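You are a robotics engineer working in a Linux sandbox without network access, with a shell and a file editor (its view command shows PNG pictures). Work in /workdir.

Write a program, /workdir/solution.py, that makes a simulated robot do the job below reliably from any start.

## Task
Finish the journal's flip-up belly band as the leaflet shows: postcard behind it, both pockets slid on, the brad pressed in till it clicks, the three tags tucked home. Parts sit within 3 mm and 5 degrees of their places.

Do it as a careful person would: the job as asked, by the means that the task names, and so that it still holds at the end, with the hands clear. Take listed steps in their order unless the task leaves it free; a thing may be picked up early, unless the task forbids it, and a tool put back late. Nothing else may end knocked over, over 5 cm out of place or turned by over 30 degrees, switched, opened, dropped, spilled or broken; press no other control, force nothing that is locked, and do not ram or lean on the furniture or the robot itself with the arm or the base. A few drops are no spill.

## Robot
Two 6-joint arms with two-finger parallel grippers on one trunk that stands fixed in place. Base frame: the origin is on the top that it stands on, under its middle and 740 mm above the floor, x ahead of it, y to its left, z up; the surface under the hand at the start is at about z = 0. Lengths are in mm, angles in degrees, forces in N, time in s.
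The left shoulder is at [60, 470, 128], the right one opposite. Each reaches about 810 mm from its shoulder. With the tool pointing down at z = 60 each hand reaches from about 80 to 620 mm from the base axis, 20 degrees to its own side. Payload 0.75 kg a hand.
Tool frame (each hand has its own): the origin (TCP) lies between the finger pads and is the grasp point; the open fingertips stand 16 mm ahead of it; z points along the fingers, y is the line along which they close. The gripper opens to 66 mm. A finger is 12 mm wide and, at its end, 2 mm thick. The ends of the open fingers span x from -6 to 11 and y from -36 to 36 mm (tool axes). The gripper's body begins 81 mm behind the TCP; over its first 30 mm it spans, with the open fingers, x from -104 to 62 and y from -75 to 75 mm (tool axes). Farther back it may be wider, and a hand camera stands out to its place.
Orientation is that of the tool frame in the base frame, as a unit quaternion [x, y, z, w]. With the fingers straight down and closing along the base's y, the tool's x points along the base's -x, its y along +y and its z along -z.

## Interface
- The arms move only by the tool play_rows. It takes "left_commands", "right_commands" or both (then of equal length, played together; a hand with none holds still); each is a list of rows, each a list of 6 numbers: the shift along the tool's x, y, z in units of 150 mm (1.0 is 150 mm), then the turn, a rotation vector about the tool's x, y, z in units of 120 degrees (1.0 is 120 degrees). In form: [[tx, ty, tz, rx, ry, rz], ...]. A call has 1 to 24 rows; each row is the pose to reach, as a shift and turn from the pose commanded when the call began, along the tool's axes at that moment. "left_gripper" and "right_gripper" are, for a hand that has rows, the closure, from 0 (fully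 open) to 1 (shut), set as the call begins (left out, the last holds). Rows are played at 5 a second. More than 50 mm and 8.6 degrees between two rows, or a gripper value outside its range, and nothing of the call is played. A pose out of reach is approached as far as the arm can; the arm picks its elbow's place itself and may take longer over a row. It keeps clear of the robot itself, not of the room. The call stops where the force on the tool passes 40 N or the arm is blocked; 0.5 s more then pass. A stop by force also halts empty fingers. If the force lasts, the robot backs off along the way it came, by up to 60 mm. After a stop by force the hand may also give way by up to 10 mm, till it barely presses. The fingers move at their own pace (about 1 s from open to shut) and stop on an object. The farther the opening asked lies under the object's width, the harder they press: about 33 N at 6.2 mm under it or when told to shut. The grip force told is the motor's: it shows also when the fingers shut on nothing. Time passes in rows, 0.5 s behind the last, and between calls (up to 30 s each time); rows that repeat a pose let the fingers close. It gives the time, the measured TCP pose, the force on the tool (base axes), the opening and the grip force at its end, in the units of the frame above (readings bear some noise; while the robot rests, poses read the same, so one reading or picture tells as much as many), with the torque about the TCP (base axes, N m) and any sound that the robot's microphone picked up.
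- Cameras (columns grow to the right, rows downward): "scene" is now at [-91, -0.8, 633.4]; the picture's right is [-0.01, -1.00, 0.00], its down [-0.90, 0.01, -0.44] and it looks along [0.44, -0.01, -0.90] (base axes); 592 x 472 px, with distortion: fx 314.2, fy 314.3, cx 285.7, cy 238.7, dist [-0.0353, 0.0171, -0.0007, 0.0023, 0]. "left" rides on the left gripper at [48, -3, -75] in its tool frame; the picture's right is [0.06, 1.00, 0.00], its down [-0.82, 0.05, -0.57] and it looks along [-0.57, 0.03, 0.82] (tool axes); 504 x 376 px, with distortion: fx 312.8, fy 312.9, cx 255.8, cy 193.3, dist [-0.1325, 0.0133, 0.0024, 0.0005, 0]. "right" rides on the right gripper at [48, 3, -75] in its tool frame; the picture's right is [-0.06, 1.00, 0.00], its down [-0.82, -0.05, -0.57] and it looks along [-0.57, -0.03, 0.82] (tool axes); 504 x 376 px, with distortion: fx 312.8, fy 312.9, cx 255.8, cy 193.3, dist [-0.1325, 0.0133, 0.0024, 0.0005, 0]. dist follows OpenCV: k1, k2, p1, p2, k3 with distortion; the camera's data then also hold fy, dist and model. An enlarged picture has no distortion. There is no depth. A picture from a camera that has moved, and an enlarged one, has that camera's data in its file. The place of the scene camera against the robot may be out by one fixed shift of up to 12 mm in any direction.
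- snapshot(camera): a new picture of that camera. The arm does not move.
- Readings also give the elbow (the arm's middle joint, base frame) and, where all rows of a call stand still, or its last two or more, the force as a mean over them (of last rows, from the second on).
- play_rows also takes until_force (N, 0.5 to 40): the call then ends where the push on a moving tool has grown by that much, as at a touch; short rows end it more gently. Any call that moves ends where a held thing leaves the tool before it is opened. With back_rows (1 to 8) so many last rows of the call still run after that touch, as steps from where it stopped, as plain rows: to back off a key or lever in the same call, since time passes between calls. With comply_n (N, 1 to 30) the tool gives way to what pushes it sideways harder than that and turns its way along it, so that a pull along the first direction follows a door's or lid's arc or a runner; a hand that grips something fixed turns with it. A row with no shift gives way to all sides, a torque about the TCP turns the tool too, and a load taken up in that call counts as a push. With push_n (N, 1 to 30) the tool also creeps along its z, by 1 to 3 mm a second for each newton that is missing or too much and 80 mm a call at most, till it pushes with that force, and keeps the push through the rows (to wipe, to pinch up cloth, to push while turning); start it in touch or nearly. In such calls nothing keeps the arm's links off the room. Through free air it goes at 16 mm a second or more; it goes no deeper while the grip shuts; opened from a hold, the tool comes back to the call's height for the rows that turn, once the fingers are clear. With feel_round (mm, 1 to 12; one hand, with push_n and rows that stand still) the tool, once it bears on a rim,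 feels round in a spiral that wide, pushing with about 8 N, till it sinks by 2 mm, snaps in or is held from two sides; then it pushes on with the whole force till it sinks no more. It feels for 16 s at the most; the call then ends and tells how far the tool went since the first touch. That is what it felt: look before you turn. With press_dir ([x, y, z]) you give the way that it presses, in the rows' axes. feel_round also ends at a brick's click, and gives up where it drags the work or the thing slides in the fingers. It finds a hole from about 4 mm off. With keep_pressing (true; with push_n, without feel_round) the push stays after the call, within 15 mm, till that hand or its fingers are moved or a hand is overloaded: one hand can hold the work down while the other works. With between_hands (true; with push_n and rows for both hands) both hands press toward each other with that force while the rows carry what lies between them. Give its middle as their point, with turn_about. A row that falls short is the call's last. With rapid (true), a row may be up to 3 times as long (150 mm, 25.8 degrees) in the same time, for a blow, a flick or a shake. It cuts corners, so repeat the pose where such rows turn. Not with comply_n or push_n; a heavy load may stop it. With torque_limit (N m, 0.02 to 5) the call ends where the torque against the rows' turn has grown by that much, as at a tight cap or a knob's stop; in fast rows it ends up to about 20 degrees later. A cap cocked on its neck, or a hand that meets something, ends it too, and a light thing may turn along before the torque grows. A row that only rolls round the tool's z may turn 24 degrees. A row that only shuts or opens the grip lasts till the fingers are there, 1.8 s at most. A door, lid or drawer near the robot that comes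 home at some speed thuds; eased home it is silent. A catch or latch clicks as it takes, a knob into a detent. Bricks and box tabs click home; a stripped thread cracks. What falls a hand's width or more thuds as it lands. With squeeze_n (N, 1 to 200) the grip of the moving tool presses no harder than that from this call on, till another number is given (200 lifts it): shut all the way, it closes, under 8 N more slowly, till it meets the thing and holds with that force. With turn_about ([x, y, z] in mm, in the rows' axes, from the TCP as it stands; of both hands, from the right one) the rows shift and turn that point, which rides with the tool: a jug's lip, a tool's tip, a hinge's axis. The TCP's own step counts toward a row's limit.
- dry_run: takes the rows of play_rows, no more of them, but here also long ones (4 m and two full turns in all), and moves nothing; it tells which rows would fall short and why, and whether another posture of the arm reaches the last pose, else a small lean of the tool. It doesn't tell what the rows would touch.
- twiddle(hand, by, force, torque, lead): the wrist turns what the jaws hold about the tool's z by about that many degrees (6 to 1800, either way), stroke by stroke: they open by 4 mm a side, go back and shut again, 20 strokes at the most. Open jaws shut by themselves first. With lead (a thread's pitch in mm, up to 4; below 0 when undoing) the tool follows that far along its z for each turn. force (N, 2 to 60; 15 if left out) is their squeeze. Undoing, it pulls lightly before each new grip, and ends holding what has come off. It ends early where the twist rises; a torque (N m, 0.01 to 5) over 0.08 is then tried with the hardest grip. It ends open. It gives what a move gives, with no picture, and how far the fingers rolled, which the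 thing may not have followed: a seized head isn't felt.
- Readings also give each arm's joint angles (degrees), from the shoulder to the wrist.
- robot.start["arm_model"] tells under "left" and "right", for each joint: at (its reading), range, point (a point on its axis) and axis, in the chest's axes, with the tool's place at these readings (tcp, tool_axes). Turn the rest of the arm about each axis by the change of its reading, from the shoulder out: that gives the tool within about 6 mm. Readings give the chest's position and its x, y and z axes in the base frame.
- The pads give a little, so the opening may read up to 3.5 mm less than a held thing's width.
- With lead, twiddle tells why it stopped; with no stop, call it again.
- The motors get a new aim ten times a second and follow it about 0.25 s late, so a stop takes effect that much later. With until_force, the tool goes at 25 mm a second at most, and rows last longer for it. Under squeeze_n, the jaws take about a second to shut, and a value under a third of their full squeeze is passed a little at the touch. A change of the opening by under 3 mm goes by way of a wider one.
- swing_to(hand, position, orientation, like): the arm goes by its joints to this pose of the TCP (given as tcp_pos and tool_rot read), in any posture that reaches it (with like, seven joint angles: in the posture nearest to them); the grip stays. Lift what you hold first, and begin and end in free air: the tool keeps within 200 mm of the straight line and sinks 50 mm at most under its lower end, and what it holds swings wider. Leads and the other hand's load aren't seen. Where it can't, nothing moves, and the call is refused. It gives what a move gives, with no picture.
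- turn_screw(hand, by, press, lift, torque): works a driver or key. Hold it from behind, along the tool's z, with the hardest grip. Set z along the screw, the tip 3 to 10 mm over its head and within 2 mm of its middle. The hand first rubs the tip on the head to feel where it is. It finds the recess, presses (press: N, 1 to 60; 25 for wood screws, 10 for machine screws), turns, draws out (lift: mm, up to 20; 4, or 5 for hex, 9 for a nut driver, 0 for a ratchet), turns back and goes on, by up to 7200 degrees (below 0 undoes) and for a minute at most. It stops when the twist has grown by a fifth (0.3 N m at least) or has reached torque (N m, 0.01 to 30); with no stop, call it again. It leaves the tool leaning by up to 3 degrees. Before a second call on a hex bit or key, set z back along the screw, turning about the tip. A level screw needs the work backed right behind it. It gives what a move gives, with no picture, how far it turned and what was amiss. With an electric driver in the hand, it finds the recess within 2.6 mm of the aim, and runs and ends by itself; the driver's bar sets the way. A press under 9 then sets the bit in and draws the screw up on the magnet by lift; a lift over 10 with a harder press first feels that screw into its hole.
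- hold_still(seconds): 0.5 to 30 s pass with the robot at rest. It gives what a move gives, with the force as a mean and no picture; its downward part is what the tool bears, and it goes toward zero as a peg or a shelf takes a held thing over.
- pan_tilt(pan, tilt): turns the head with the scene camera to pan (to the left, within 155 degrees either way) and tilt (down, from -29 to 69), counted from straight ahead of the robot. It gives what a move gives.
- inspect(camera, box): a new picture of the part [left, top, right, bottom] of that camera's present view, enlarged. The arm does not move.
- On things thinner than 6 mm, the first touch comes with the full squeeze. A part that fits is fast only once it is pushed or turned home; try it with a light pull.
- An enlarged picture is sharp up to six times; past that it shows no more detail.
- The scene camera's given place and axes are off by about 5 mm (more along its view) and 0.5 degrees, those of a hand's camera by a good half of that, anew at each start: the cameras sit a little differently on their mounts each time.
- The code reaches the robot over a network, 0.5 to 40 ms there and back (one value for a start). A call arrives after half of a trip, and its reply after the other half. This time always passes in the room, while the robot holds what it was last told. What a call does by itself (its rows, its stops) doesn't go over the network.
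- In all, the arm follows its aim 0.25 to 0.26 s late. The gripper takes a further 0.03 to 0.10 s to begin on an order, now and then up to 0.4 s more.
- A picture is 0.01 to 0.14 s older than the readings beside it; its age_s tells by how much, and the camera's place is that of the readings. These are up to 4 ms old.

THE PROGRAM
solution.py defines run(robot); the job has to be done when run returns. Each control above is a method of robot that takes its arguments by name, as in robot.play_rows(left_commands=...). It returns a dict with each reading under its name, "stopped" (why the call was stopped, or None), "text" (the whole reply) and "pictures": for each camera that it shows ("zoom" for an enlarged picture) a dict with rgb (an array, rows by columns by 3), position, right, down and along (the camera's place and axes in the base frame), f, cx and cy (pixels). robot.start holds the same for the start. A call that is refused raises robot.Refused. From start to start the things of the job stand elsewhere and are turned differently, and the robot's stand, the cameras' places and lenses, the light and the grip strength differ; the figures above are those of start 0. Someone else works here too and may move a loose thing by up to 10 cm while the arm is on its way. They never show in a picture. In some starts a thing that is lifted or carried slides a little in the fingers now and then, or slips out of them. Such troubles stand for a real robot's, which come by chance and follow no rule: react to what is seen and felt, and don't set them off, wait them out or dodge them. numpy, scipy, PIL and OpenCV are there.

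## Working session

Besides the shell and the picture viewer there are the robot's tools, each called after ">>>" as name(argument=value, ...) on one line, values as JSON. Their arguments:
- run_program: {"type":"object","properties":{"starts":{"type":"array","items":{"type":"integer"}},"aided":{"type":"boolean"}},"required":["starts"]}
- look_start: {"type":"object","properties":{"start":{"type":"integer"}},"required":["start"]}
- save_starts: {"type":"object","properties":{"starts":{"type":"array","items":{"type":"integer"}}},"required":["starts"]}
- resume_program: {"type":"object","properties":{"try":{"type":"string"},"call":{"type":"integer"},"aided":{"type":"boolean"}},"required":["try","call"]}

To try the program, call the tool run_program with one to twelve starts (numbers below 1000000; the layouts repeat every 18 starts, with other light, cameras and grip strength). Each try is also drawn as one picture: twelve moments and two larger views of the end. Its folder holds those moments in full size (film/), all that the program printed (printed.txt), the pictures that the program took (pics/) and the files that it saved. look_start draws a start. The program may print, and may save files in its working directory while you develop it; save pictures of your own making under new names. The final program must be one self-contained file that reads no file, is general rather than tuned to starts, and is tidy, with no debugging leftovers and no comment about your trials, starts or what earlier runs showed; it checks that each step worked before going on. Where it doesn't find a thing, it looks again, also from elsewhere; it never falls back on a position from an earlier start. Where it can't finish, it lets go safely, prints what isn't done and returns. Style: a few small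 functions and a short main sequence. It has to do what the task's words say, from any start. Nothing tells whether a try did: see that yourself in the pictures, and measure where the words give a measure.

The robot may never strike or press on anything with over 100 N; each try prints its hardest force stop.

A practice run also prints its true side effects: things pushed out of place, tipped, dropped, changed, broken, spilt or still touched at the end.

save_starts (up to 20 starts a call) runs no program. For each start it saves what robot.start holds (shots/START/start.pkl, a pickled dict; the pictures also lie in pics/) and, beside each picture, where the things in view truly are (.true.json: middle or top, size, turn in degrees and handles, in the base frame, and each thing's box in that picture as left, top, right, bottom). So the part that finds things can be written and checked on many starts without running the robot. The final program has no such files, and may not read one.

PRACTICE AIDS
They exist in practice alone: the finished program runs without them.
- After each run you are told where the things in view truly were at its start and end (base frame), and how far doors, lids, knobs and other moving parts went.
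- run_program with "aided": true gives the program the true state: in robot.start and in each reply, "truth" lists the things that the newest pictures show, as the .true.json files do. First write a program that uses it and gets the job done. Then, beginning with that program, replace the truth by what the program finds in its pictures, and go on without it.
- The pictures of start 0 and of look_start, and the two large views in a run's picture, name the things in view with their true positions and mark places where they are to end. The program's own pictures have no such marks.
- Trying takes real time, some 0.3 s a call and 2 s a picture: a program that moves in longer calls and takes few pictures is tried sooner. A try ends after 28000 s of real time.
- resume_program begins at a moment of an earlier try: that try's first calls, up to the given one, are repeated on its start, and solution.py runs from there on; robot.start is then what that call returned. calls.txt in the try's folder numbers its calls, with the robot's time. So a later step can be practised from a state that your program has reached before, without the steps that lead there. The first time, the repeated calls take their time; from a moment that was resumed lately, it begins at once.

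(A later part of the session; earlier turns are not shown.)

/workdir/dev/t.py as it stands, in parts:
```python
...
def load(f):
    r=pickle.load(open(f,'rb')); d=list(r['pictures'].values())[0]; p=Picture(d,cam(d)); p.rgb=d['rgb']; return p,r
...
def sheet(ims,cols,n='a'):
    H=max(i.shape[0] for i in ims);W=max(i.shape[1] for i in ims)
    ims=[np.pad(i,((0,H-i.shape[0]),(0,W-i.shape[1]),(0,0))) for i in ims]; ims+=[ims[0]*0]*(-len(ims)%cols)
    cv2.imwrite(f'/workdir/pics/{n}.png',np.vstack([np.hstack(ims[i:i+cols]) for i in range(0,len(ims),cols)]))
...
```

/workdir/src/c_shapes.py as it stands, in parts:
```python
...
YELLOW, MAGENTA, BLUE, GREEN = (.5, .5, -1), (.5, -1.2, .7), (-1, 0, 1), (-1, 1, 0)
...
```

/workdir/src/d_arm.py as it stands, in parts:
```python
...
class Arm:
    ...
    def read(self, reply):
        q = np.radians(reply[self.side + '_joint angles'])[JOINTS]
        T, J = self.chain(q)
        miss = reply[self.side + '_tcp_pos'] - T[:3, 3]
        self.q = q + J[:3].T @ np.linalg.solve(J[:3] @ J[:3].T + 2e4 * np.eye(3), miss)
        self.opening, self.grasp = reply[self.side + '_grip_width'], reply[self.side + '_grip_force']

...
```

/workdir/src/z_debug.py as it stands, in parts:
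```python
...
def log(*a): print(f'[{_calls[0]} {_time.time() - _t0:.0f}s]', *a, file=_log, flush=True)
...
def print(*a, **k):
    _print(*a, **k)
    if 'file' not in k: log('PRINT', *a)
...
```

```bash
cd /workdir; cat src/c_shapes.py src/d_arm.py
```

```text
# ---------------------------------------------------------------- the things' outlines

# Colour keys: weights of log red, green and blue that are higher on a thing than around it.
YELLOW, MAGENTA, BLUE, GREEN = (.5, .5, -1), (.5, -1.2, .7), (-1, 0, 1), (-1, 1, 0)
KRAFT, PALE, BRIGHT, DARK = (.4, .3, -1), (-.2, -.1, .7), (.15, .15, .15), (-.15, -.15, -.15)


def outline(corners, top, thickness, key, step=4):
    """Edge pieces of a counter-clockwise polygon; each row: both ends, the thickness, the colour key."""
    rows = []
    for a, b in zip(corners, np.roll(corners, -1, axis=0)):
        cuts = np.linspace(a, b, int(norm(b - a) / step) + 2)
        rows += [np.r_[p, top, q, top, thickness, key] for p, q in zip(cuts, cuts[1:])]
    return np.array(rows)


def box(x0, x1, y0, y1):
    return np.array([(x0, y0), (x1, y0), (x1, y1), (x0, y1)])


def circle(x, y, radius, n=20):
    angles = np.linspace(0, 2 * np.pi, n, endpoint=False)
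    return np.c_[np.cos(angles), np.sin(angles)] * radius * (1 + 3.3 / n ** 2) + (x, y)


def mirrored(half):
    return np.array(half + [(x, -y) for x, y in half[::-1]], float)


def placed(shape, T):
    return np.c_[apply(T, shape[:, :3]), apply(T, shape[:, 3:6]), shape[:, 6:]]


def card(corners, key, button_x, button_key):
    return np.vstack([outline(corners, 1.6, 1.6, key), outline(circle(button_x, 0, 7.4), 10.6, 9, button_key)])


def pocket(key):
    body, lip = outline(box(-29, 19, -28, 28), 10, 10, KRAFT), outline(box(19, 29, -28, 28), 5.8, 5.8, KRAFT)
    walls = np.vstack([body, lip])
    return np.vstack([outline(box(-28.5, 18.5, -27.5, 27.5), 10, 0, key, 3),
                      walls[(walls[:, 0] != 19) | (walls[:, 3] != 19)]])


def fingertips(half_opening):
    """The outline of both fingertips in the hand's frame, as the hand's camera sees them."""
    one = np.array([(-6.9, 5.8, 10), (-4.9, 1.6, 0), (-4.9, -0.2, 0), (5.1, -0.2, 0), (7.9, 0.6, 10)])
    rows = []
    for corners in (one + (0, half_opening, 0), ((one + (0, half_opening, 0)) * (1, -1, 1))[::-1]):
        for a, b in zip(corners, corners[1:]):
            cuts = np.linspace(a, b, 5)
            rows += [np.r_[p, q, 0, DARK] for p, q in zip(cuts, cuts[1:])]
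    return np.array(rows)


def body(shape, T):
    """Points whose hull is about the space that a shape takes up."""
    return apply(T, np.vstack([shape[:, :3], shape[:, :3] - shape[:, 6:7] * (0, 0, 1)]))


FINGER = np.array([(-5, 0, 0), (5, 0, 0), (-5, 2, 0), (-20, 33, 75), (26, 5, 75), (26, 60, 60)])
TAG = mirrored([(38, 11.5), (28, 21.5), (-34, 21.5), (-38, 17.5)])
SHAPES = {
    'postcard': card(box(-52, 52, -35, 35), YELLOW, -42, DARK),
    'rose pocket': pocket(MAGENTA),
    'blue pocket': pocket(BLUE),
    'kraft tag': card(TAG, YELLOW, 28, PALE),
    'striped tag': card(TAG, GREEN, 28, GREEN),
    'dotted tag': card(TAG, MAGENTA, 28, YELLOW),
    'brad': outline(circle(0, 0, 8), 18, 8, YELLOW),
    'journal': np.vstack([outline(box(3.55, 116.5, -114, 114), 22, 0, PALE, 6),
                          outline(box(-116.5, -3.55, -114, 114), 22, 0, BRIGHT, 6),
                          outline(box(-89.8, -42.8, -87.5, -32.5), 26.2, 0, GREEN)]),
}
BAND = placed(outline(mirrored([(112, 6), (100.5, 13.8), (-106, 13.8)]), 28.3, 1.6, YELLOW), at(60, yaw=-90))


# ---------------------------------------------------------------- an arm

# The hand's frame in the tool's: between the fingertips, z up the fingers, the camera on its -x side.
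TIP = pose((3.6, 0, 16), np.diag([-1., 1, -1]))
JOINTS = [0, 1, 3, 4, 5, 6]


class Arm:
    """An arm with its hand camera. Its soft joints are led through their friction and steered by the
    readings; the readings' own errors (offset, shift) and the camera's place (eye) are calibrated."""

    def __init__(self, robot, side):
        self.robot, self.side, self.camera = robot, side, Camera(robot, side)
        model, chest = robot.start['arm_model'][side], np.array(robot.start['chest position'])
        self.zero, self.range = np.radians(model['at'])[JOINTS], np.radians(model['range'])[JOINTS]
        self.points, self.axes = np.array(model['point'])[JOINTS] + chest, np.array(model['axis'])[JOINTS]
        self.home = pose(model['tcp'] + chest, Rotation.from_matrix(np.transpose(model['tool_axes'])).as_matrix())
        self.offset, self.shift, self.bias = np.zeros(6), np.zeros(3), np.zeros(6)
        self.read(robot.start)
        self.aim = self.q
        self.eye = inv(self.chain(self.q)[0] @ TIP) @ camera_place(robot.start['pictures'][side])

    def chain(self, q):
        """The tool's pose and Jacobian at joint angles q."""
        T, axes, points = np.eye(4), [], []
        for axis, point, angle in zip(self.axes, self.points, q - self.zero):
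            axes.append(T[:3, :3] @ axis)
            points.append(apply(T, point))
            R = rot(axis / norm(axis) * angle)
            T = T @ pose(point - R @ point, R)
        T = T @ self.home
        return T, np.vstack([np.cross(axes, T[:3, 3] - points).T, np.transpose(axes)])

    def read(self, reply):
        q = np.radians(reply[self.side + '_joint angles'])[JOINTS]
        T, J = self.chain(q)
        miss = reply[self.side + '_tcp_pos'] - T[:3, 3]
        self.q = q + J[:3].T @ np.linalg.solve(J[:3] @ J[:3].T + 2e4 * np.eye(3), miss)
        self.opening, self.grasp = reply[self.side + '_grip_width'], reply[self.side + '_grip_force']

    @property
    def hand(self):
        return pose(self.shift) @ self.chain(self.q + self.offset)[0] @ TIP

    def angles(self, hand, q=None):
        """The joint readings at which the hand has this pose, or None if it is out of reach."""
        goal = pose(-self.shift) @ hand @ inv(TIP)
        if q is None:
            bearing = np.arctan2(*(goal[:2, 3] - self.points[0, :2])[::-1])
            roll = (bearing - np.radians(yaw_of(hand)) + np.pi) % (2 * np.pi) - np.pi
            q = np.array([self.q[0], 0.3, 1.6, 0, 1.2, roll])
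        for _ in range(40):
            T, J = self.chain(q + self.offset)
            change = np.linalg.solve(J, twist(T, goal))
            q = q + change / max(1, abs(change).max() / 0.3)
            if abs(change).max() < 1e-6:
                inside = (q > self.range[:, 0] + 0.04).all() and (q < self.range[:, 1] - 0.04).all()
                return q if inside and q[2] > np.radians(22) else None
        return None

    def lead(self, goal, q):
        """The command that takes the joints from q to goal against sag and friction."""
        far = (norm(self.chain(goal)[0][:2, 3] - self.points[0, :2]) - 320) / 170
        sag = np.radians([0, -0.2 - 0.65 * far, 0, 0, 0, 0])
        friction = np.radians([0.13, 0.8 + 0.25 * far, 0.33, 0.12, 0.12, 0.15])
        return goal + sag + self.bias + friction * np.clip((goal - q) / np.radians(0.1), -1, 1)

    def play(self, commands, **options):
        for first in range(0, len(commands), 24):
            start = inv(self.chain(self.aim)[0])
            rows = [twist(np.eye(4), start @ self.chain(q)[0]) / np.repeat([150, np.radians(120)], 3)
                    for q in commands[first:first + 24]]
            reply = self.robot.play_rows(**{self.side + '_commands': np.array(rows).tolist()}, **options)
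            self.read(reply)
            self.aim = commands[first:first + 24][-1]
            if reply['stopped']:
                self.aim, self.bias = self.q, np.zeros(6)
                raise Trouble(f"the {self.side} arm was stopped: {reply['stopped']}")
        return reply

    def path(self, goal, stride, turn):
        """Joint angles along the straight way to a hand pose."""
        start, path = self.hand, [self.q]
        way = twist(start, goal)
        n = int(max(norm(way[:3]) / stride, np.degrees(norm(way[3:])) / turn)) + 1
        for i in range(1, n + 1):
            path.append(self.angles(moved(start, way * i / n), path[-1]))
            if path[-1] is None:
                raise Trouble(f'the {self.side} hand cannot reach {goal[:3, 3].round()}')
        return path

    def move(self, goal, stride=22):
        """Go straight through free air."""
        path = self.path(goal, stride, 5)
        commands = [self.lead(q, before) for before, q in zip(path, path[1:])]
        self.play(commands + commands[-1:])

    def step(self, q, learn=0.4):
        self.play([self.lead(q, self.q)] * 2)
        self.bias = np.clip(self.bias + learn * np.clip(q - self.q, -0.004, 0.004), -0.03, 0.03)

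    def glide(self, goal, stride=5, within=0.5, patience=8):
        """Go straight in short, checked steps, then settle till the hand is within so many mm."""
        path = self.path(goal, stride, 2)
        for q in path[1:]:
            self.step(q)
        for _ in range(patience):
            if norm(twist(self.hand, goal) * [0.7, 0.7, 1, 30, 30, 30]) < within:
                break
            self.step(path[-1])

    def nudge(self, goal):
        """Lean towards a pose that may lie in a contact; the soft joints keep the push light."""
        self.step(self.path(goal, 50, 20)[-1], learn=0)

    def grip(self, opening, squeeze=200):
        """Set the opening (mm); 0 shuts the fingers with that squeeze (N)."""
        for _ in range(6):
            before = self.opening
            self.play([self.aim] * 2, squeeze_n=squeeze, **{self.side + '_gripper': 1 - opening / 66})
            if abs(self.opening - opening) < 1 or self.grasp > min(squeeze, 20) / 2 and before - self.opening < 1:
                break

    def picture(self, points, margin):
        """A picture of these points from the hand's camera, with the fingers blanked."""
        hand, finger = self.hand, FINGER + (0, self.opening / 2, 0)
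        picture = self.camera.picture(hand @ self.eye, points, margin)
        return picture.without(apply(hand, finger), apply(hand, finger * (1, -1, 1)))
```

```bash
cd /workdir; cat src/e_task.py src/f_steps.py src/z_debug.py src/x1.py
```

```text
# ---------------------------------------------------------------- finding things

PAGE = 22
CRUISE = 75
PARKED = {'left': at(190, 400, 250, yaw=-30), 'right': at(190, -430, 250, yaw=30)}


def level(T):
    return at(*T[:3, 3], yaw_of(T))


def raised(T, by):
    return at(z=by) @ T


class Desk:
    """The robot and what it knows of where things are."""

    def __init__(self, robot):
        self.robot, self.scene = robot, Camera(robot, 'scene')
        self.left, self.right = Arm(robot, 'left'), Arm(robot, 'right')
        self.where = {}
        self.outlook = None
        self.fixtures = SHAPES['journal']

    def shape(self, name):
        return self.fixtures if name == 'journal' else SHAPES[name]


def survey(desk, name):
    """Find a thing with the scene camera: near its last place first, then all over the table."""
    shape, height = desk.shape(name), {'journal': 0, 'brad': 10}.get(name, 15)
    areas = [(at(270, 70 if name == 'journal' else -200, height), 170), (at(270, -20, height), 380)]
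    for middle, reach in areas:
        wide = desk.scene.picture(desk.outlook, middle[:3, 3], reach * 0.8 + norm(shape[:, :2], axis=1).max())
        T, _ = search(wide, shape, middle, reach, 0 if name == 'brad' else 180)
        close = desk.scene.picture(desk.outlook, body(shape, T), 30)
        doubt = spread(5, 15, 1, 3) if name == 'journal' else spread(4, 0.5, 0.3, 3)
        T, support, _ = fit([close], shape, T, doubt, 9 if name == 'journal' else 4)
        if support > 0.55:
            desk.where[name] = T
            return T
    raise Trouble(f'the {name} is not to be seen')


def observe(desk, arm, name, hiding=(), near=None, loose=1, shape=None):
    """Measure a thing with a hand's camera and return its pose."""
    shape, T = SHAPES[name] if shape is None else shape, desk.where[name]
    picture = arm.picture(body(shape, T) if near is None else near, 12 * loose).without(*hiding)
    found, support, _ = fit([picture], shape, T, spread(2 * loose, 2 * loose, 1, 2), 3 * loose)
    if support < 0.5:
        picture = arm.picture(body(shape, T), 50).without(*hiding)
        found, _ = search(picture, shape, T, 50, 12)
        found, support, _ = fit([picture], shape, found, spread(4, 8, 2, 3), 6)
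    if support < 0.45:
        raise Trouble(f'the {name} is not where it was')
    desk.where[name] = found
    return found


def calibrate_eye(arm):
    """Find where the camera sits on the hand, from the open fingertips."""
    tips, hand = fingertips(33), arm.hand
    pictures = [arm.camera.picture(hand @ arm.eye, apply(hand, (0, y, 3)), 16) for y in (-33, 33)]
    T = hand
    for reach in (6, 1.5):
        T, support, _ = fit(pictures, tips, T, spread(3, 3, 0.01, 0.01), reach)
    if support < 0.5:
        raise Trouble(f'the {arm.side} camera does not show the fingertips')
    arm.eye = inv(T) @ hand @ arm.eye


def sight_journal(desk, arm):
    """The hand's true pose, from a view of the whole journal; the hand may lean some degrees off."""
    J, hand = desk.where['journal'], arm.hand
    picture, best = arm.picture(body(desk.fixtures, J), 60), (0, None)
    for lean in [(0, 0)] + [(4 * np.cos(a), 4 * np.sin(a)) for a in np.arange(6) * np.pi / 3]:
        guess = moved(hand, np.radians([0, 0, 0, *lean, 0]))
        picture.camera = guess @ arm.eye
        T, _ = search(picture, desk.fixtures, J, 45, 8)
        T, _, _ = fit([picture], desk.fixtures, T, spread(8, 10, 4, 3), 12)
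        T, support, _ = fit([picture], desk.fixtures, T, spread(3, 5, 2, 2), 2)
        best = max(best, (support, J @ inv(T) @ guess), key=lambda x: x[0])
        if support > 0.75:
            break
    return best[1] if best[0] > 0.6 else None


def calibrate(desk, arm):
    """Find the errors of an arm's joint readings, from views of the journal."""
    side, sights = (1 if arm.side == 'right' else -1), []
    for u, v, z, yaw, pitch in [(60, -70, 150, 45, 0), (90, -30, 110, 90, -15), (60, -100, 90, 0, 0)]:
        goal = desk.where['journal'] @ at(side * u, v, z, 90 + side * yaw, pitch)
        if arm.angles(goal) is None:
            continue
        arm.move(goal)
        arm.glide(goal, within=2, patience=3)
        if not sights:
            calibrate_eye(arm)
        true = sight_journal(desk, arm)
        if true is None:
            continue
        sights.append((arm.q, true))

        def misses(x):
            off = [twist(pose(x[6:]) @ arm.chain(q + x[:6])[0] @ TIP, T) for q, T in sights]
            return np.r_[(off / np.repeat([0.6, 0.003], 3)).ravel(),
                         x / np.r_[np.radians([0.7, 0.6, 0.7, 2.3, 2, 2.6]), 8, 8, 3]]
        x = least_squares(misses, np.zeros(9), loss='soft_l1').x
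        arm.offset, arm.shift = x[:6], x[6:]
    if not sights:
        raise Trouble(f'the {arm.side} camera does not show the journal')


def park(arm):
    if arm.hand[2, 3] < CRUISE:
        arm.move(raised(arm.hand, CRUISE - arm.hand[2, 3]))
    arm.move(PARKED[arm.side])


def get_ready(desk):
    """Lift both hands clear, level the scene camera on the journal, and calibrate both arms."""
    for arm in (desk.left, desk.right):
        arm.move(at(-90) @ arm.hand)
        park(arm)
    desk.robot.pan_tilt(pan=0, tilt=58)
    desk.outlook = camera_place(desk.robot.snapshot(camera='scene')['pictures']['scene'])
    J = survey(desk, 'journal')
    desk.where['journal'] = at(*J[:2, 3], 0, yaw_of(J))
    desk.outlook = desk.where['journal'] @ inv(J) @ desk.outlook
    for arm in (desk.left, desk.right):
        calibrate(desk, arm)
        park(arm)


# ---------------------------------------------------------------- handling

def hop(arm, goal, height=CRUISE):
    """Rise, cross over and come down to goal."""
    height = max(height, goal[2, 3])
    if arm.hand[2, 3] < height - 5:
        arm.move(raised(arm.hand, height - arm.hand[2, 3]))
    arm.move(raised(goal, height - goal[2, 3]))
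    if height > goal[2, 3] + 1:
        arm.move(goal)


class Hold:
    """A part in a hand."""

    def __init__(self, desk, arm, name, inhand):
        self.desk, self.arm, self.name, self.inhand = desk, arm, name, inhand

    @property
    def pose(self):
        return self.arm.hand @ self.inhand

    def hand_for(self, goal):
        return goal @ inv(self.inhand)

    def body(self):
        return body(SHAPES[self.name], self.pose)

    def check(self):
        """Measure how the part sits in the fingers."""
        picture = self.arm.picture(self.body(), 6)
        T, support, _ = fit([picture], SHAPES[self.name], self.pose, spread(1.5, 1.5, 2, 2), 3)
        if support < 0.4 or self.arm.opening < 8:
            raise Trouble(f'the {self.name} is not in the fingers as it should be')
        self.inhand = inv(self.arm.hand) @ T

    def sight(self, name, near=None, shape=None):
        """Measure another thing past the held part."""
        return observe(self.desk, self.arm, name, [self.body()], near, shape=shape)


def pick(desk, arm, name, grasp, squeeze, opening):
    """Take a part with the hand at grasp (in the part's frame) and lift it."""
    hop(arm, raised(level(desk.where[name]) @ grasp, 50))
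    arm.grip(66)
    arm.move(raised(level(observe(desk, arm, name, loose=2)) @ grasp, 15))
    goal = observe(desk, arm, name) @ grasp
    arm.grip(opening)
    arm.glide(raised(goal, 9), within=1.2)
    arm.glide(raised(goal, 2), within=1)
    arm.glide(goal)
    hold = Hold(desk, arm, name, inv(arm.hand) @ desk.where[name])
    arm.grip(0, squeeze)
    arm.move(raised(arm.hand, 20), stride=5)
    hold.check()
    return hold


# ---------------------------------------------------------------- the steps

def lay_postcard(desk):
    arm, place = desk.right, at(60, 5, PAGE)
    survey(desk, 'postcard')
    hold = pick(desk, arm, 'postcard', at(-42, 0, 4.5, 180, -15), 15, 26)
    hop(arm, hold.hand_for(raised(desk.where['journal'] @ place, 25)))
    for height, within in ((5, 1), (0.8, 0.5)):
        hold.check()
        arm.glide(hold.hand_for(raised(hold.sight('journal') @ place, height)), within=within, patience=6)
    desk.where['postcard'] = hold.pose
    arm.grip(30)
    arm.move(raised(arm.hand, 60), stride=10)
    arm.grip(66)
    print('postcard', desc(inv(observe(desk, arm, 'journal')) @ observe(desk, arm, 'postcard')))


def fold_band(desk):
    arm = desk.right
    J = desk.where['journal']

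    def on_arc(angle):
        return J @ at(60, 106 - 185 * np.cos(np.radians(angle)), 28 + 185 * np.sin(np.radians(angle)), 150, -30)
    arm.move(J @ at(170, 0, 200, 150, -30))
    arm.grip(0)
    arm.move(J @ at(170, 165, 205, 150, -30))
    for angle in range(110, 45, -10):
        arm.move(on_arc(angle), stride=10)
    arm.move(raised(arm.hand, 20))
    park(arm)


def on_band(v, lift=0):
    """A pocket's pose on the band in the journal's frame, the band being lifted by so many degrees."""
    return at(60, 106, 27.5, roll=-lift) @ at(0, v - 106, -2.9)


def leaning(arm, grasp, places):
    """The grasp, leaning back about its closing line so far that the arm reaches all places with ease."""
    for pitch in (0, -10, -20, -30):
        found = [arm.angles(place @ grasp @ at(pitch=pitch)) for place in places]
        if all(q is not None and q[2] > np.radians(42) for q in found):
            break
    return grasp @ at(pitch=pitch)


MOUTH = -140.5


def take_pocket(desk, name):
    arm, J = desk.right, desk.where['journal']
    grasp = leaning(arm, at(0, 0, 1.8, 90), [survey(desk, name), J @ on_band(50)])
    hold = pick(desk, arm, name, grasp, 12, 66)
    hop(arm, hold.hand_for(raised(J @ on_band(MOUTH - 10), 12)))
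    hold.check()
    arm.glide(hold.hand_for(raised(hold.sight('journal') @ on_band(MOUTH - 8), 1.5)), within=1)
    desk.hold = hold


def thread(desk):
    hold, arm = desk.hold, desk.right
    both = np.vstack([SHAPES['journal'], BAND])
    hold.check()
    J = hold.sight('journal', apply(desk.where['journal'], box(0, 120, -120, -30) @ np.eye(2, 3) + (0, 0, PAGE)), both)
    arm.glide(hold.hand_for(raised(J @ on_band(MOUTH - 2), 1.2)), within=0.7)
    for height in np.linspace(1.2, -1.8, 7):
        arm.nudge(hold.hand_for(raised(J @ on_band(MOUTH + 5), height)))
        log('thread', height, desc(inv(J @ on_band(MOUTH)) @ hold.pose))
        if (inv(J) @ hold.pose)[1, 3] > MOUTH + 3:
            break
    else:
        raise Trouble('the pocket does not go onto the band')
    arm.glide(hold.hand_for(J @ on_band(MOUTH + 20, 0.3)), within=2)
    hold.check()
    log('journal moved', desc(inv(J) @ hold.sight('journal')))


def slide(desk, v):
    hold, arm = desk.hold, desk.right
    for waypoint in (-90, -50, -10, 25):
        if waypoint < v - 5:
            arm.move(hold.hand_for(desk.where['journal'] @ on_band(waypoint, 2)), stride=6)
            hold.check()
            log('slide', desc(inv(hold.sight('journal') @ on_band(waypoint, 2)) @ hold.pose))
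    arm.move(hold.hand_for(desk.where['journal'] @ on_band(v, 1)), stride=5)
    hold.check()
    arm.glide(hold.hand_for(hold.sight('journal') @ on_band(v, 0.2)), within=0.7)
    desk.where[hold.name] = hold.pose
    arm.grip(66)
    arm.move(raised(arm.hand, 60), stride=8)
    print(hold.name, desc(inv(observe(desk, arm, 'journal')) @ observe(desk, arm, hold.name)))


def take_rose(desk):
    take_pocket(desk, 'rose pocket')


def slide_rose(desk):
    thread(desk)
    slide(desk, 50)
    park(desk.right)


def take_blue(desk):
    take_pocket(desk, 'blue pocket')


def slide_blue(desk):
    thread(desk)
    slide(desk, -40)
    park(desk.right)


STEPS = [get_ready, lay_postcard, fold_band, take_rose, slide_rose, take_blue, slide_blue]


def run(robot):
    desk = Desk(robot)
    for step in STEPS:
        step(desk)


# ======== debug layer (development only)
import pickle, time as _time, sys as _sys
np.set_printoptions(precision=2, suppress=True, linewidth=200)
_log = open('log.txt', 'w'); _n = [0]; _calls = [0]; _t0 = _time.time(); _truth = {}
def desc(T): return np.r_[T[:3, 3], Rotation.from_matrix(T[:3, :3]).as_euler('ZYX', degrees=True)]
def log(*a): print(f'[{_calls[0]} {_time.time() - _t0:.0f}s]', *a, file=_log, flush=True)
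_print = print
def print(*a, **k):
    _print(*a, **k)
    if 'file' not in k: log('PRINT', *a)
_pinit = Picture.__init__
def _pi(self, data, camera):
    _pinit(self, data, camera); _n[0] += 1; self.n = _n[0]; self.rgb = data['rgb']
Picture.__init__ = _pi
_fit = fit; _fits = []
def fit(pictures, shape, T, doubt, reach):
    out = _fit(pictures, shape, T, doubt, reach)
    f = _sys._getframe(1); name = f.f_locals.get('name') or getattr(f.f_locals.get('self'), 'name', '')
    d = twist(T, out[0]); sd = np.sqrt(np.diag(out[2])); k = len(_fits)
    log(f'fit{k} pic{pictures[0].n} {f.f_code.co_name} {name} sup {out[1]:.2f} at', desc(out[0]).round(1), 'd', np.r_[d[:3], np.degrees(d[3:])].round(1))
    _fits.append(0)
    pickle.dump(dict(pics=[dict(rgb=p.rgb, f=p.f, cx=p.centre[0], cy=p.centre[1], camera=p.camera, mask=np.packbits(np.isnan(p.log[..., 0]))) for p in pictures], shape=shape, T0=T, T=out[0], sup=out[1], doubt=doubt, reach=reach, name=name, by=f.f_code.co_name), open(f'fit{k}.pkl', 'wb'))
    return out
_steplog = open('steps.txt', 'w')
_play = Arm.play
def _pl(self, commands, **o):
    before = self.hand; r = _play(self, commands, **o); f = _sys._getframe(1); q = f.f_locals.get('q') if f.f_code.co_name == 'step' else None
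    line = f"{_calls[0]} {self.side[0]} {f.f_back.f_code.co_name}/{f.f_code.co_name} at {desc(self.hand).round(1)} w {self.opening:.1f} g {self.grasp:.0f} F {np.round(r[self.side + '_ft_force'], 1)}"
    if q is not None:
        e = twist(pose(self.shift) @ self.chain(q + self.offset)[0] @ TIP, self.hand)
        line += f" err {e[:3].round(1)} dq {np.degrees(self.q - q).round(2)} bias {np.degrees(self.bias).round(2)}"
    _print(line, file=_steplog, flush=True); return r
Arm.play = _pl
def shot(arm, points, margin, name):
    p = arm.camera.picture(arm.hand @ arm.eye, points, margin)
    pickle.dump(dict(rgb=p.rgb, f=p.f, cx=p.centre[0], cy=p.centre[1], camera=p.camera), open(name + '.pkl', 'wb')); cv2.imwrite(name + '.png', p.rgb[..., ::-1])
class _Spy:
    def __init__(s, robot): s._r = robot; s.start = robot.start; s.Refused = robot.Refused
    def __getattr__(s, n):
        def call(**k):
            r = getattr(s._r, n)(**k); _calls[0] += 1
            head = r['text'].split('time:')[0].strip() if n == 'play_rows' else ''
            known = ('time', 'left', 'right', 'chest', 'head', 'stopped', 'text', 'truth', 'pictures')
            extra = {a: b for a, b in r.items() if not a.startswith(known)} if n == 'play_rows' else {}
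            if head or extra: log('NOTE', head[:300], extra)
            for t in r.get('truth', []):
                v = (t['centre'], t.get('yaw'), t.get('tilt'), t.get('now'), t.get('foot_top_z'))
                if _truth.get(t['name']) != v and n != 'play_rows':
                    if t['name'] in _truth and t['name'] != getattr(s, 'quiet', ''): log('   true', t['name'], *[x for x in v if x is not None])
                    _truth[t['name']] = v
            return r
        return call
_CL = ('Desk', 'Arm', 'Camera', 'Hold')
def _plain(o, memo):
    if isinstance(o, _Spy): return ('#robot',)
    if type(o).__name__ in _CL:
        if id(o) in memo: return ('#ref', id(o))
        memo.add(id(o)); d = dict(o.__dict__)
        if 'lens' in d: d['lens'] = {k: (v.shape if k == 'rgb' else v) for k, v in d['lens'].items()}
        return ('#obj', type(o).__name__, id(o), {k: _plain(v, memo) for k, v in d.items()})
    return o
def _built(o, robot, memo):
    if isinstance(o, tuple) and o and isinstance(o[0], str) and o[0].startswith('#'):
        if o[0] == '#robot': return robot
        if o[0] == '#ref': return memo[o[1]]
        x = memo[o[2]] = object.__new__(globals()[o[1]])
        for k, v in o[3].items(): setattr(x, k, _built(v, robot, memo))
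        if hasattr(x, 'lens'): x.lens['rgb'] = np.zeros(x.lens['rgb'], np.uint8)
        return x
    return o
def checkpoint(desk, label):
    pickle.dump((_calls[0], _plain(desk, set())), open(f'state_{label}.pkl', 'wb')); log('CHECKPOINT', label)
def _wrap(f):
    def g(desk, *a):
        r = f(desk, *a); checkpoint(desk, '_'.join([f.__name__] + [str(x).split()[0] for x in a if isinstance(x, str)])); return r
    g.__name__ = f.__name__
    return g
STEPS = [_wrap(f) for f in STEPS]
_run = run
def run(robot):
    if '_STATE' in globals():
        import base64
        _calls[0], st = pickle.loads(base64.b64decode(_STATE))
        go_on(_built(st, _Spy(robot), {}))
    else:
        try: _run(_Spy(robot))
        except Trouble as e: print('TROUBLE', e)
    log('end')

def shove(desk, arm, direction, distance):
    start = desk.where['journal'] @ at(yaw=direction) @ at(-142, 0, 14)
    arm.grip(66)
    hop(arm, start, 100)
    arm.move(start @ at(18 + distance), stride=4)
    arm.move(arm.hand @ at(-12))
    park(arm)

def run(robot):
    robot = _Spy(robot); desk = Desk(robot)
    tr = {t['name']: t for t in robot.start['truth']}
    for arm in (desk.left, desk.right):
        arm.move(at(-90) @ arm.hand); park(arm)
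    desk.robot.pan_tilt(pan=0, tilt=58)
    desk.outlook = camera_place(desk.robot.snapshot(camera='scene')['pictures']['scene'])
    J = survey(desk, 'journal'); desk.where['journal'] = at(*J[:2, 3], 0, yaw_of(J)); desk.outlook = desk.where['journal'] @ inv(J) @ desk.outlook
    for arm in (desk.left, desk.right):
        for _ in range(3):
            J = desk.where['journal']; arm.offset, arm.shift = np.zeros(6), np.zeros(3)
            calibrate(desk, arm); park(arm)
            if norm((survey(desk, 'journal') - J)[:2, 3]) < 5: break
    checkpoint(desk, 'ready')
    if desk.where['journal'][1, 3] > 115: shove(desk, desk.left, 0, 62)
    else: shove(desk, desk.right, 180, 70)
    survey(desk, 'journal')
```

```bash
cd /workdir; cat dev/sub.py dev/show.py dev/mont.py dev/t.py dev/reach.py; ls runs | tail -12; ls surv | head -80; ls shots; nproc
```

```text
def sub(f,*pairs):
    f='/workdir/src/'+f; s=open(f).read()
    for a,b in pairs:
        assert a in s,(f,a); s=s.replace(a,b)
    open(f,'w').write(s)
# show.py run scale cols fit numbers...
exec(open('/workdir/dev/t.py').read())
def loadfit(run,k):
    d=pickle.load(open(glob.glob(f'/workdir/runs/{run}*')[0]+f'/fit{k}.pkl','rb')); ps=[]
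    for x in d['pics']:
        p=Picture(x,x['camera']); p.rgb=x['rgb']; m=np.unpackbits(x['mask'])[:p.log.size//3].reshape(p.log.shape[:2])>0; p.log[m]=np.nan; p.m=m; ps.append(p)
    return d,ps
if __name__=='__main__':
    ims=[]; sc=float(sys.argv[2])
    for k in sys.argv[4:]:
        d,ps=loadfit(sys.argv[1],k.rstrip('n'))
        for p in ps:
            p.rgb=p.rgb.copy(); p.rgb[p.m,2]=np.minimum(p.rgb[p.m,2].astype(int)+40,255)
            im=draw(p,[] if k[-1]=='n' else [(d['shape'],d['T'])],sc); cv2.putText(im,f"{k} {d['name']} {d['sup']:.2f}",(3,14),0,.5,(0,255,255),1); ims.append(im)
    sheet(ims,int(sys.argv[3]))
import sys,cv2,numpy as np
# mont.py out cols scale files...
out,cols,sc=sys.argv[1],int(sys.argv[2]),float(sys.argv[3])
ims=[cv2.imread(f) for f in sys.argv[4:]]
names=sys.argv[4:]
H=max(i.shape[0] for i in ims);W=max(i.shape[1] for i in ims)
rows=(len(ims)+cols-1)//cols
H=int(H*sc);W=int(W*sc)
M=np.zeros((rows*H,cols*W,3),np.uint8)
for k,i in enumerate(ims):
    i=cv2.resize(i,(int(i.shape[1]*sc),int(i.shape[0]*sc)),interpolation=cv2.INTER_CUBIC if sc>1 else cv2.INTER_AREA)
    cv2.putText(i,names[k].split('/')[-1][:-4],(3,14),0,0.5,(0,255,255),1)
    M[k//cols*H:k//cols*H+i.shape[0],k%cols*W:k%cols*W+i.shape[1]]=i
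cv2.imwrite('/workdir/pics/'+out+'.png',M)
import pickle,glob,sys,time
for f in ('a_geo','b_vis','c_shapes'): exec(open(f'/workdir/src/{f}.py').read())
np.set_printoptions(precision=2,suppress=True,linewidth=200)
TN={'postcard':'fern postcard','rose pocket':'rose pocket','blue pocket':'blue pocket','kraft tag':'kraft button tag','striped tag':'striped button tag','dotted tag':'dotted button tag','brad':'brass brad','journal':'open journal'}
def cam(d): return pose(d['position'],Rotation.from_matrix(np.array([d['right'],d['down'],d['along']]).T).as_matrix())
def load(f):
    r=pickle.load(open(f,'rb')); d=list(r['pictures'].values())[0]; p=Picture(d,cam(d)); p.rgb=d['rgb']; return p,r
def true_pose(r,n):
    t=[t for t in r['truth'] if t['name']==TN[n]]
    if t: t=t[0]; return at(*t['centre'][:2],t['foot_top_z'][0],t.get('yaw',0))
def draw(p,items,sc=1):
    im=cv2.resize(p.rgb[:,:,::-1],None,fx=sc,fy=sc,interpolation=cv2.INTER_CUBIC)
    for shape,T in items:
        a,b=silhouette(shape,T,p.camera[:3,3]); u=np.clip((p.pixels((a+b)/2)+.5)*sc-.5,-999,9999)
        for x in u: cv2.circle(im,tuple(np.round(x*16).astype(int).tolist()),16,(0,255,0),-1,cv2.LINE_AA,4)
    return im
def sheet(ims,cols,n='a'):
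    H=max(i.shape[0] for i in ims);W=max(i.shape[1] for i in ims)
    ims=[np.pad(i,((0,H-i.shape[0]),(0,W-i.shape[1]),(0,0))) for i in ims]; ims+=[ims[0]*0]*(-len(ims)%cols)
    cv2.imwrite(f'/workdir/pics/{n}.png',np.vstack([np.hstack(ims[i:i+cols]) for i in range(0,len(ims),cols)]))
def desc(T): return np.r_[T[:3,3],Rotation.from_matrix(T[:3,:3]).as_euler('ZYX',degrees=True)]
def tool(r,s): return pose(r[s+'_tcp_pos'],Rotation.from_quat(r[s+'_tool_rot']).as_matrix())
def mounts():
    o={}
    for side in('left','right'):
        Cs=[inv(tool(st,side))@cam(st['pictures'][side]) for st in (pickle.load(open(f'/workdir/shots/{s}/start.pkl','rb')) for s in range(18))]
        o[side]=pose(np.mean([C[:3,3] for C in Cs],0),Rotation.from_matrix([C[:3,:3] for C in Cs]).mean().as_matrix()); o[side+'_sd']=np.std([twist(o[side],C) for C in Cs],0)
    return o
exec(open('/workdir/dev/t.py').read())
exec(open('/workdir/src/d_arm.py').read())
class R: pass
def lay(s):
    r=R(); r.start=pickle.load(open(f'/workdir/shots/{s}/start.pkl','rb'))
    tr={}
    for f in glob.glob(f'/workdir/shots/{s}/pics/*.true.json'):
        import json
        for t in json.load(open(f))['things']: tr[t['name']]=t
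    P={}
    for n,m in TN.items():
        if m in tr: t=tr[m]; P[n]=at(*t['centre'][:2],t['foot_top_z'][0],t.get('yaw',0)+(180 if n=='dotted tag' else 0))
    return r,P,tr
def elbow(arm,H):
    q=arm.angles(H); return -1 if q is None else int(np.degrees(q[2]))
if __name__=='__main__':
    for s in range(18):
        r,P,tr=lay(s); a=Arm(r,'right'); l=Arm(r,'left'); J=P['journal']
        if s==0: print(np.degrees(a.range), np.degrees(l.range))
        st=J@at(60,-146,27)
        out=[]
        for pitch in (15,0,-15,-25):
            g=at(0,0,1.8,90,pitch)
            out.append([elbow(a,P['rose pocket']@g),elbow(a,J@at(60,-146,25.5)@g),elbow(a,J@at(60,50,25.5)@g)])
        print(s,desc(J)[[0,1,3]],'start',st[:2,3].round(),out,'left',[elbow(l,J@at(60,v,25.5)@at(0,0,1.8,90,0)) for v in (-146,50)])
024_start0
025_start0
026_start0
026_start5
027_start0
028_start1
028_start16
028_start3
028_start7
028_start9
029_start0
029_start1
board0.pkl
board0.png
board1.pkl
board1.png
board10.pkl
board10.png
board11.pkl
board11.png
board12.pkl
board12.png
board13.pkl
board13.png
board14.pkl
board14.png
board15.pkl
board15.png
board16.pkl
board16.png
board17.pkl
board17.png
board2.pkl
board2.png
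board3.pkl
board3.png
board4.pkl
board4.png
board5.pkl
board5.png
board6.pkl
board6.png
board7.pkl
board7.png
board8.pkl
board8.png
board9.pkl
board9.png
brad0.pkl
brad0.png
brad1.pkl
brad1.png
brad10.pkl
brad10.png
brad11.pkl
brad11.png
brad12.pkl
brad12.png
brad13.pkl
brad13.png
brad14.pkl
brad14.png
brad15.pkl
brad15.png
brad16.pkl
brad16.png
brad17.pkl
brad17.png
brad2.pkl
brad2.png
brad3.pkl
brad3.png
brad4.pkl
brad4.png
brad5.pkl
brad5.png
brad6.pkl
brad6.png
brad7.pkl
brad7.png
brad8.pkl
brad8.png
brad9.pkl
brad9.png
jour0.pkl
jour0.png
jour1.pkl
jour1.png
jour10.pkl
jour10.png
jour11.pkl
jour11.png
0
1
10
11
12
13
14
15
16
17
2
21
25
27
28
3
32
34
4
43
5
52
6
61
7
70
8
9
2
```

View /workdir/start0/pics/000_scene.png

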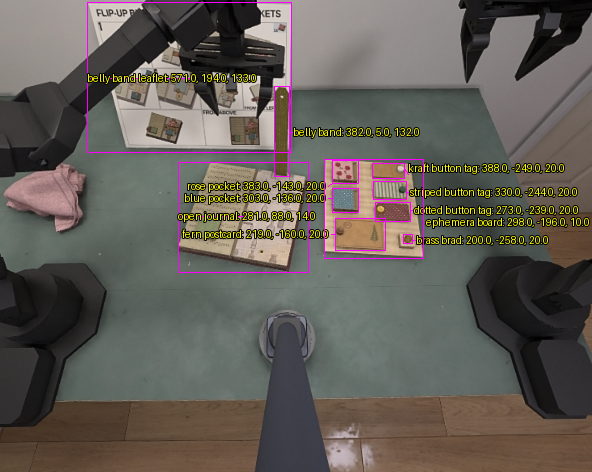

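```bash
cd /workdir; python dev/mont.py a 6 0.45 $(for i in $(seq 0 17); do echo surv/brad$i.png; done); python - <<'E'
import json,glob
for s in list(range(18))+[21,25,27,28,32,34,43,52,61,70]:
    for f in glob.glob(f'/workdir/shots/{s}/pics/*scene*.true.json'):
        for t in json.load(open(f))['things']:
            if 'brad' in t['name']: print(s,{k:v for k,v in t.items() if k not in('name','box')})
E
```

```text
0 {'centre': [200.0, -258.0, 20.0], 'size': [16.0, 16.0, 21.0], 'yaw': -95.0, 'tilt': 0, 'foot_top_z': [10.0, 31.0]}
1 {'centre': [157.0, -275.0, 20.0], 'size': [16.0, 16.0, 21.0], 'yaw': -90.0, 'tilt': 0, 'foot_top_z': [10.0, 31.0]}
2 {'centre': [157.0, -275.0, 20.0], 'size': [16.0, 16.0, 21.0], 'yaw': -90.0, 'tilt': 0, 'foot_top_z': [10.0, 31.0]}
3 {'centre': [232.0, -266.0, 19.0], 'size': [16.0, 16.0, 21.0], 'yaw': -118.0, 'tilt': 0, 'foot_top_z': [8.0, 29.0]}
4 {'centre': [172.0, -289.0, 20.0], 'size': [16.0, 16.0, 21.0], 'yaw': -85.0, 'tilt': 0, 'foot_top_z': [10.0, 31.0]}
5 {'centre': [167.0, -282.0, 20.0], 'size': [16.0, 16.0, 21.0], 'yaw': -88.0, 'tilt': 0, 'foot_top_z': [10.0, 31.0]}
6 {'centre': [157.0, -275.0, 20.0], 'size': [16.0, 16.0, 21.0], 'yaw': -90.0, 'tilt': 0, 'foot_top_z': [10.0, 31.0]}
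7 {'centre': [142.0, -238.0, 19.0], 'size': [16.0, 16.0, 21.0], 'yaw': 175.0, 'tilt': 135, 'foot_top_z': [5.0, 33.0]}
8 {'centre': [173.0, -282.0, 20.0], 'size': [16.0, 16.0, 21.0], 'yaw': -88.0, 'tilt': 0, 'foot_top_z': [10.0, 31.0]}
9 {'centre': [139.0, -260.0, 20.0], 'size': [16.0, 16.0, 21.0], 'yaw': 69.0, 'tilt': 5, 'foot_top_z': [8.0, 31.0]}
10 {'centre': [182.0, -258.0, 19.0], 'size': [16.0, 16.0, 21.0], 'yaw': 65.0, 'tilt': 0, 'foot_top_z': [8.0, 29.0]}
11 {'centre': [167.0, -273.0, 20.0], 'size': [16.0, 16.0, 21.0], 'yaw': -92.0, 'tilt': 0, 'foot_top_z': [10.0, 31.0]}
12 {'centre': [213.0, -244.0, 20.0], 'size': [16.0, 16.0, 21.0], 'yaw': -94.0, 'tilt': 0, 'foot_top_z': [10.0, 31.0]}
13 {'centre': [150.0, -255.0, 20.0], 'size': [16.0, 16.0, 21.0], 'yaw': -95.0, 'tilt': 0, 'foot_top_z': [10.0, 31.0]}
14 {'centre': [163.0, -238.0, 19.0], 'size': [16.0, 16.0, 21.0], 'yaw': -17.0, 'tilt': 0, 'foot_top_z': [8.0, 29.0]}
15 {'centre': [222.0, -264.0, 20.0], 'size': [16.0, 16.0, 21.0], 'yaw': -94.0, 'tilt': 0, 'foot_top_z': [10.0, 31.0]}
16 {'centre': [220.0, -297.0, 19.0], 'size': [16.0, 16.0, 21.0], 'yaw': -138.0, 'tilt': 180, 'foot_top_z': [8.0, 29.0]}
17 {'centre': [209.0, -264.0, 20.0], 'size': [16.0, 16.0, 21.0], 'yaw': -91.0, 'tilt': 0, 'foot_top_z': [10.0, 31.0]}
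21 {'centre': [232.0, -266.0, 19.0], 'size': [16.0, 16.0, 21.0], 'yaw': -118.0, 'tilt': 0, 'foot_top_z': [8.0, 29.0]}
25 {'centre': [142.0, -238.0, 19.0], 'size': [16.0, 16.0, 21.0], 'yaw': 175.0, 'tilt': 135, 'foot_top_z': [5.0, 33.0]}
27 {'centre': [139.0, -260.0, 20.0], 'size': [16.0, 16.0, 21.0], 'yaw': 69.0, 'tilt': 5, 'foot_top_z': [8.0, 31.0]}
28 {'centre': [182.0, -258.0, 19.0], 'size': [16.0, 16.0, 21.0], 'yaw': 65.0, 'tilt': 0, 'foot_top_z': [8.0, 29.0]}
32 {'centre': [163.0, -238.0, 19.0], 'size': [16.0, 16.0, 21.0], 'yaw': -17.0, 'tilt': 0, 'foot_top_z': [8.0, 29.0]}
34 {'centre': [220.0, -297.0, 19.0], 'size': [16.0, 16.0, 21.0], 'yaw': -138.0, 'tilt': 180, 'foot_top_z': [8.0, 29.0]}
43 {'centre': [142.0, -238.0, 19.0], 'size': [16.0, 16.0, 21.0], 'yaw': 175.0, 'tilt': 135, 'foot_top_z': [5.0, 33.0]}
52 {'centre': [220.0, -297.0, 19.0], 'size': [16.0, 16.0, 21.0], 'yaw': -138.0, 'tilt': 180, 'foot_top_z': [8.0, 29.0]}
61 {'centre': [142.0, -238.0, 19.0], 'size': [16.0, 16.0, 21.0], 'yaw': 175.0, 'tilt': 135, 'foot_top_z': [5.0, 33.0]}
70 {'centre': [220.0, -297.0, 19.0], 'size': [16.0, 16.0, 21.0], 'yaw': -138.0, 'tilt': 180, 'foot_top_z': [8.0, 29.0]}
```

View /workdir/pics/a.png

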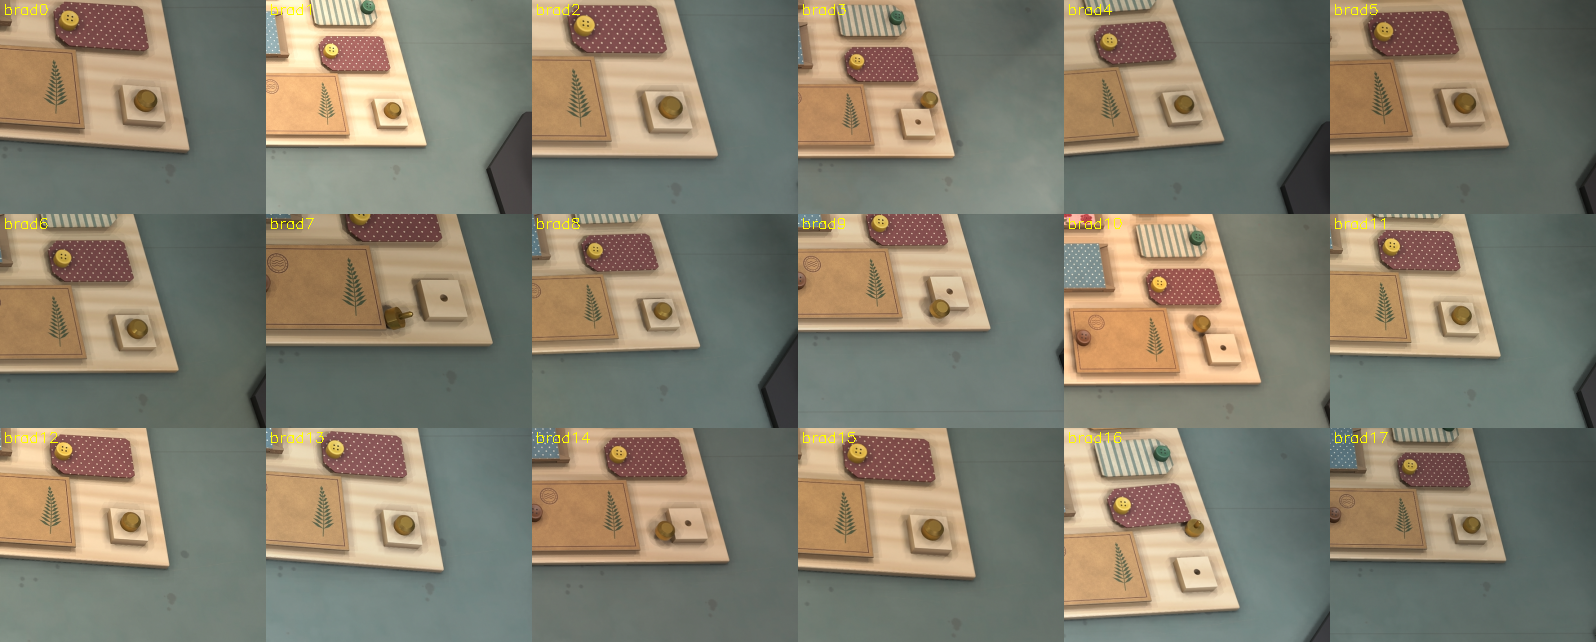

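```bash
cd /workdir; cat > dev/b1.py <<'E'
exec(open('/workdir/dev/t.py').read())
ims=[]
for s in (0,1,7,10,13,16):
    p,r=load(f'/workdir/surv/board{s}.pkl')
    y=p.log@np.float32(YELLOW); g=p.log@np.float32((-1,1,0)); b=p.log.mean(2)
    f=lambda a,lo,hi: cv2.cvtColor(np.uint8(np.clip((a-lo)/(hi-lo),0,1)*255),cv2.COLOR_GRAY2BGR)
    ims+=[cv2.resize(x,None,fx=.55,fy=.55,interpolation=cv2.INTER_AREA) for x in (p.rgb[...,::-1],f(y,0,1.1),f(y-0.5*(b-np.median(b)),0,1.3))]
sheet(ims,6)
E
python dev/b1.py
```

```text
(no output)
```

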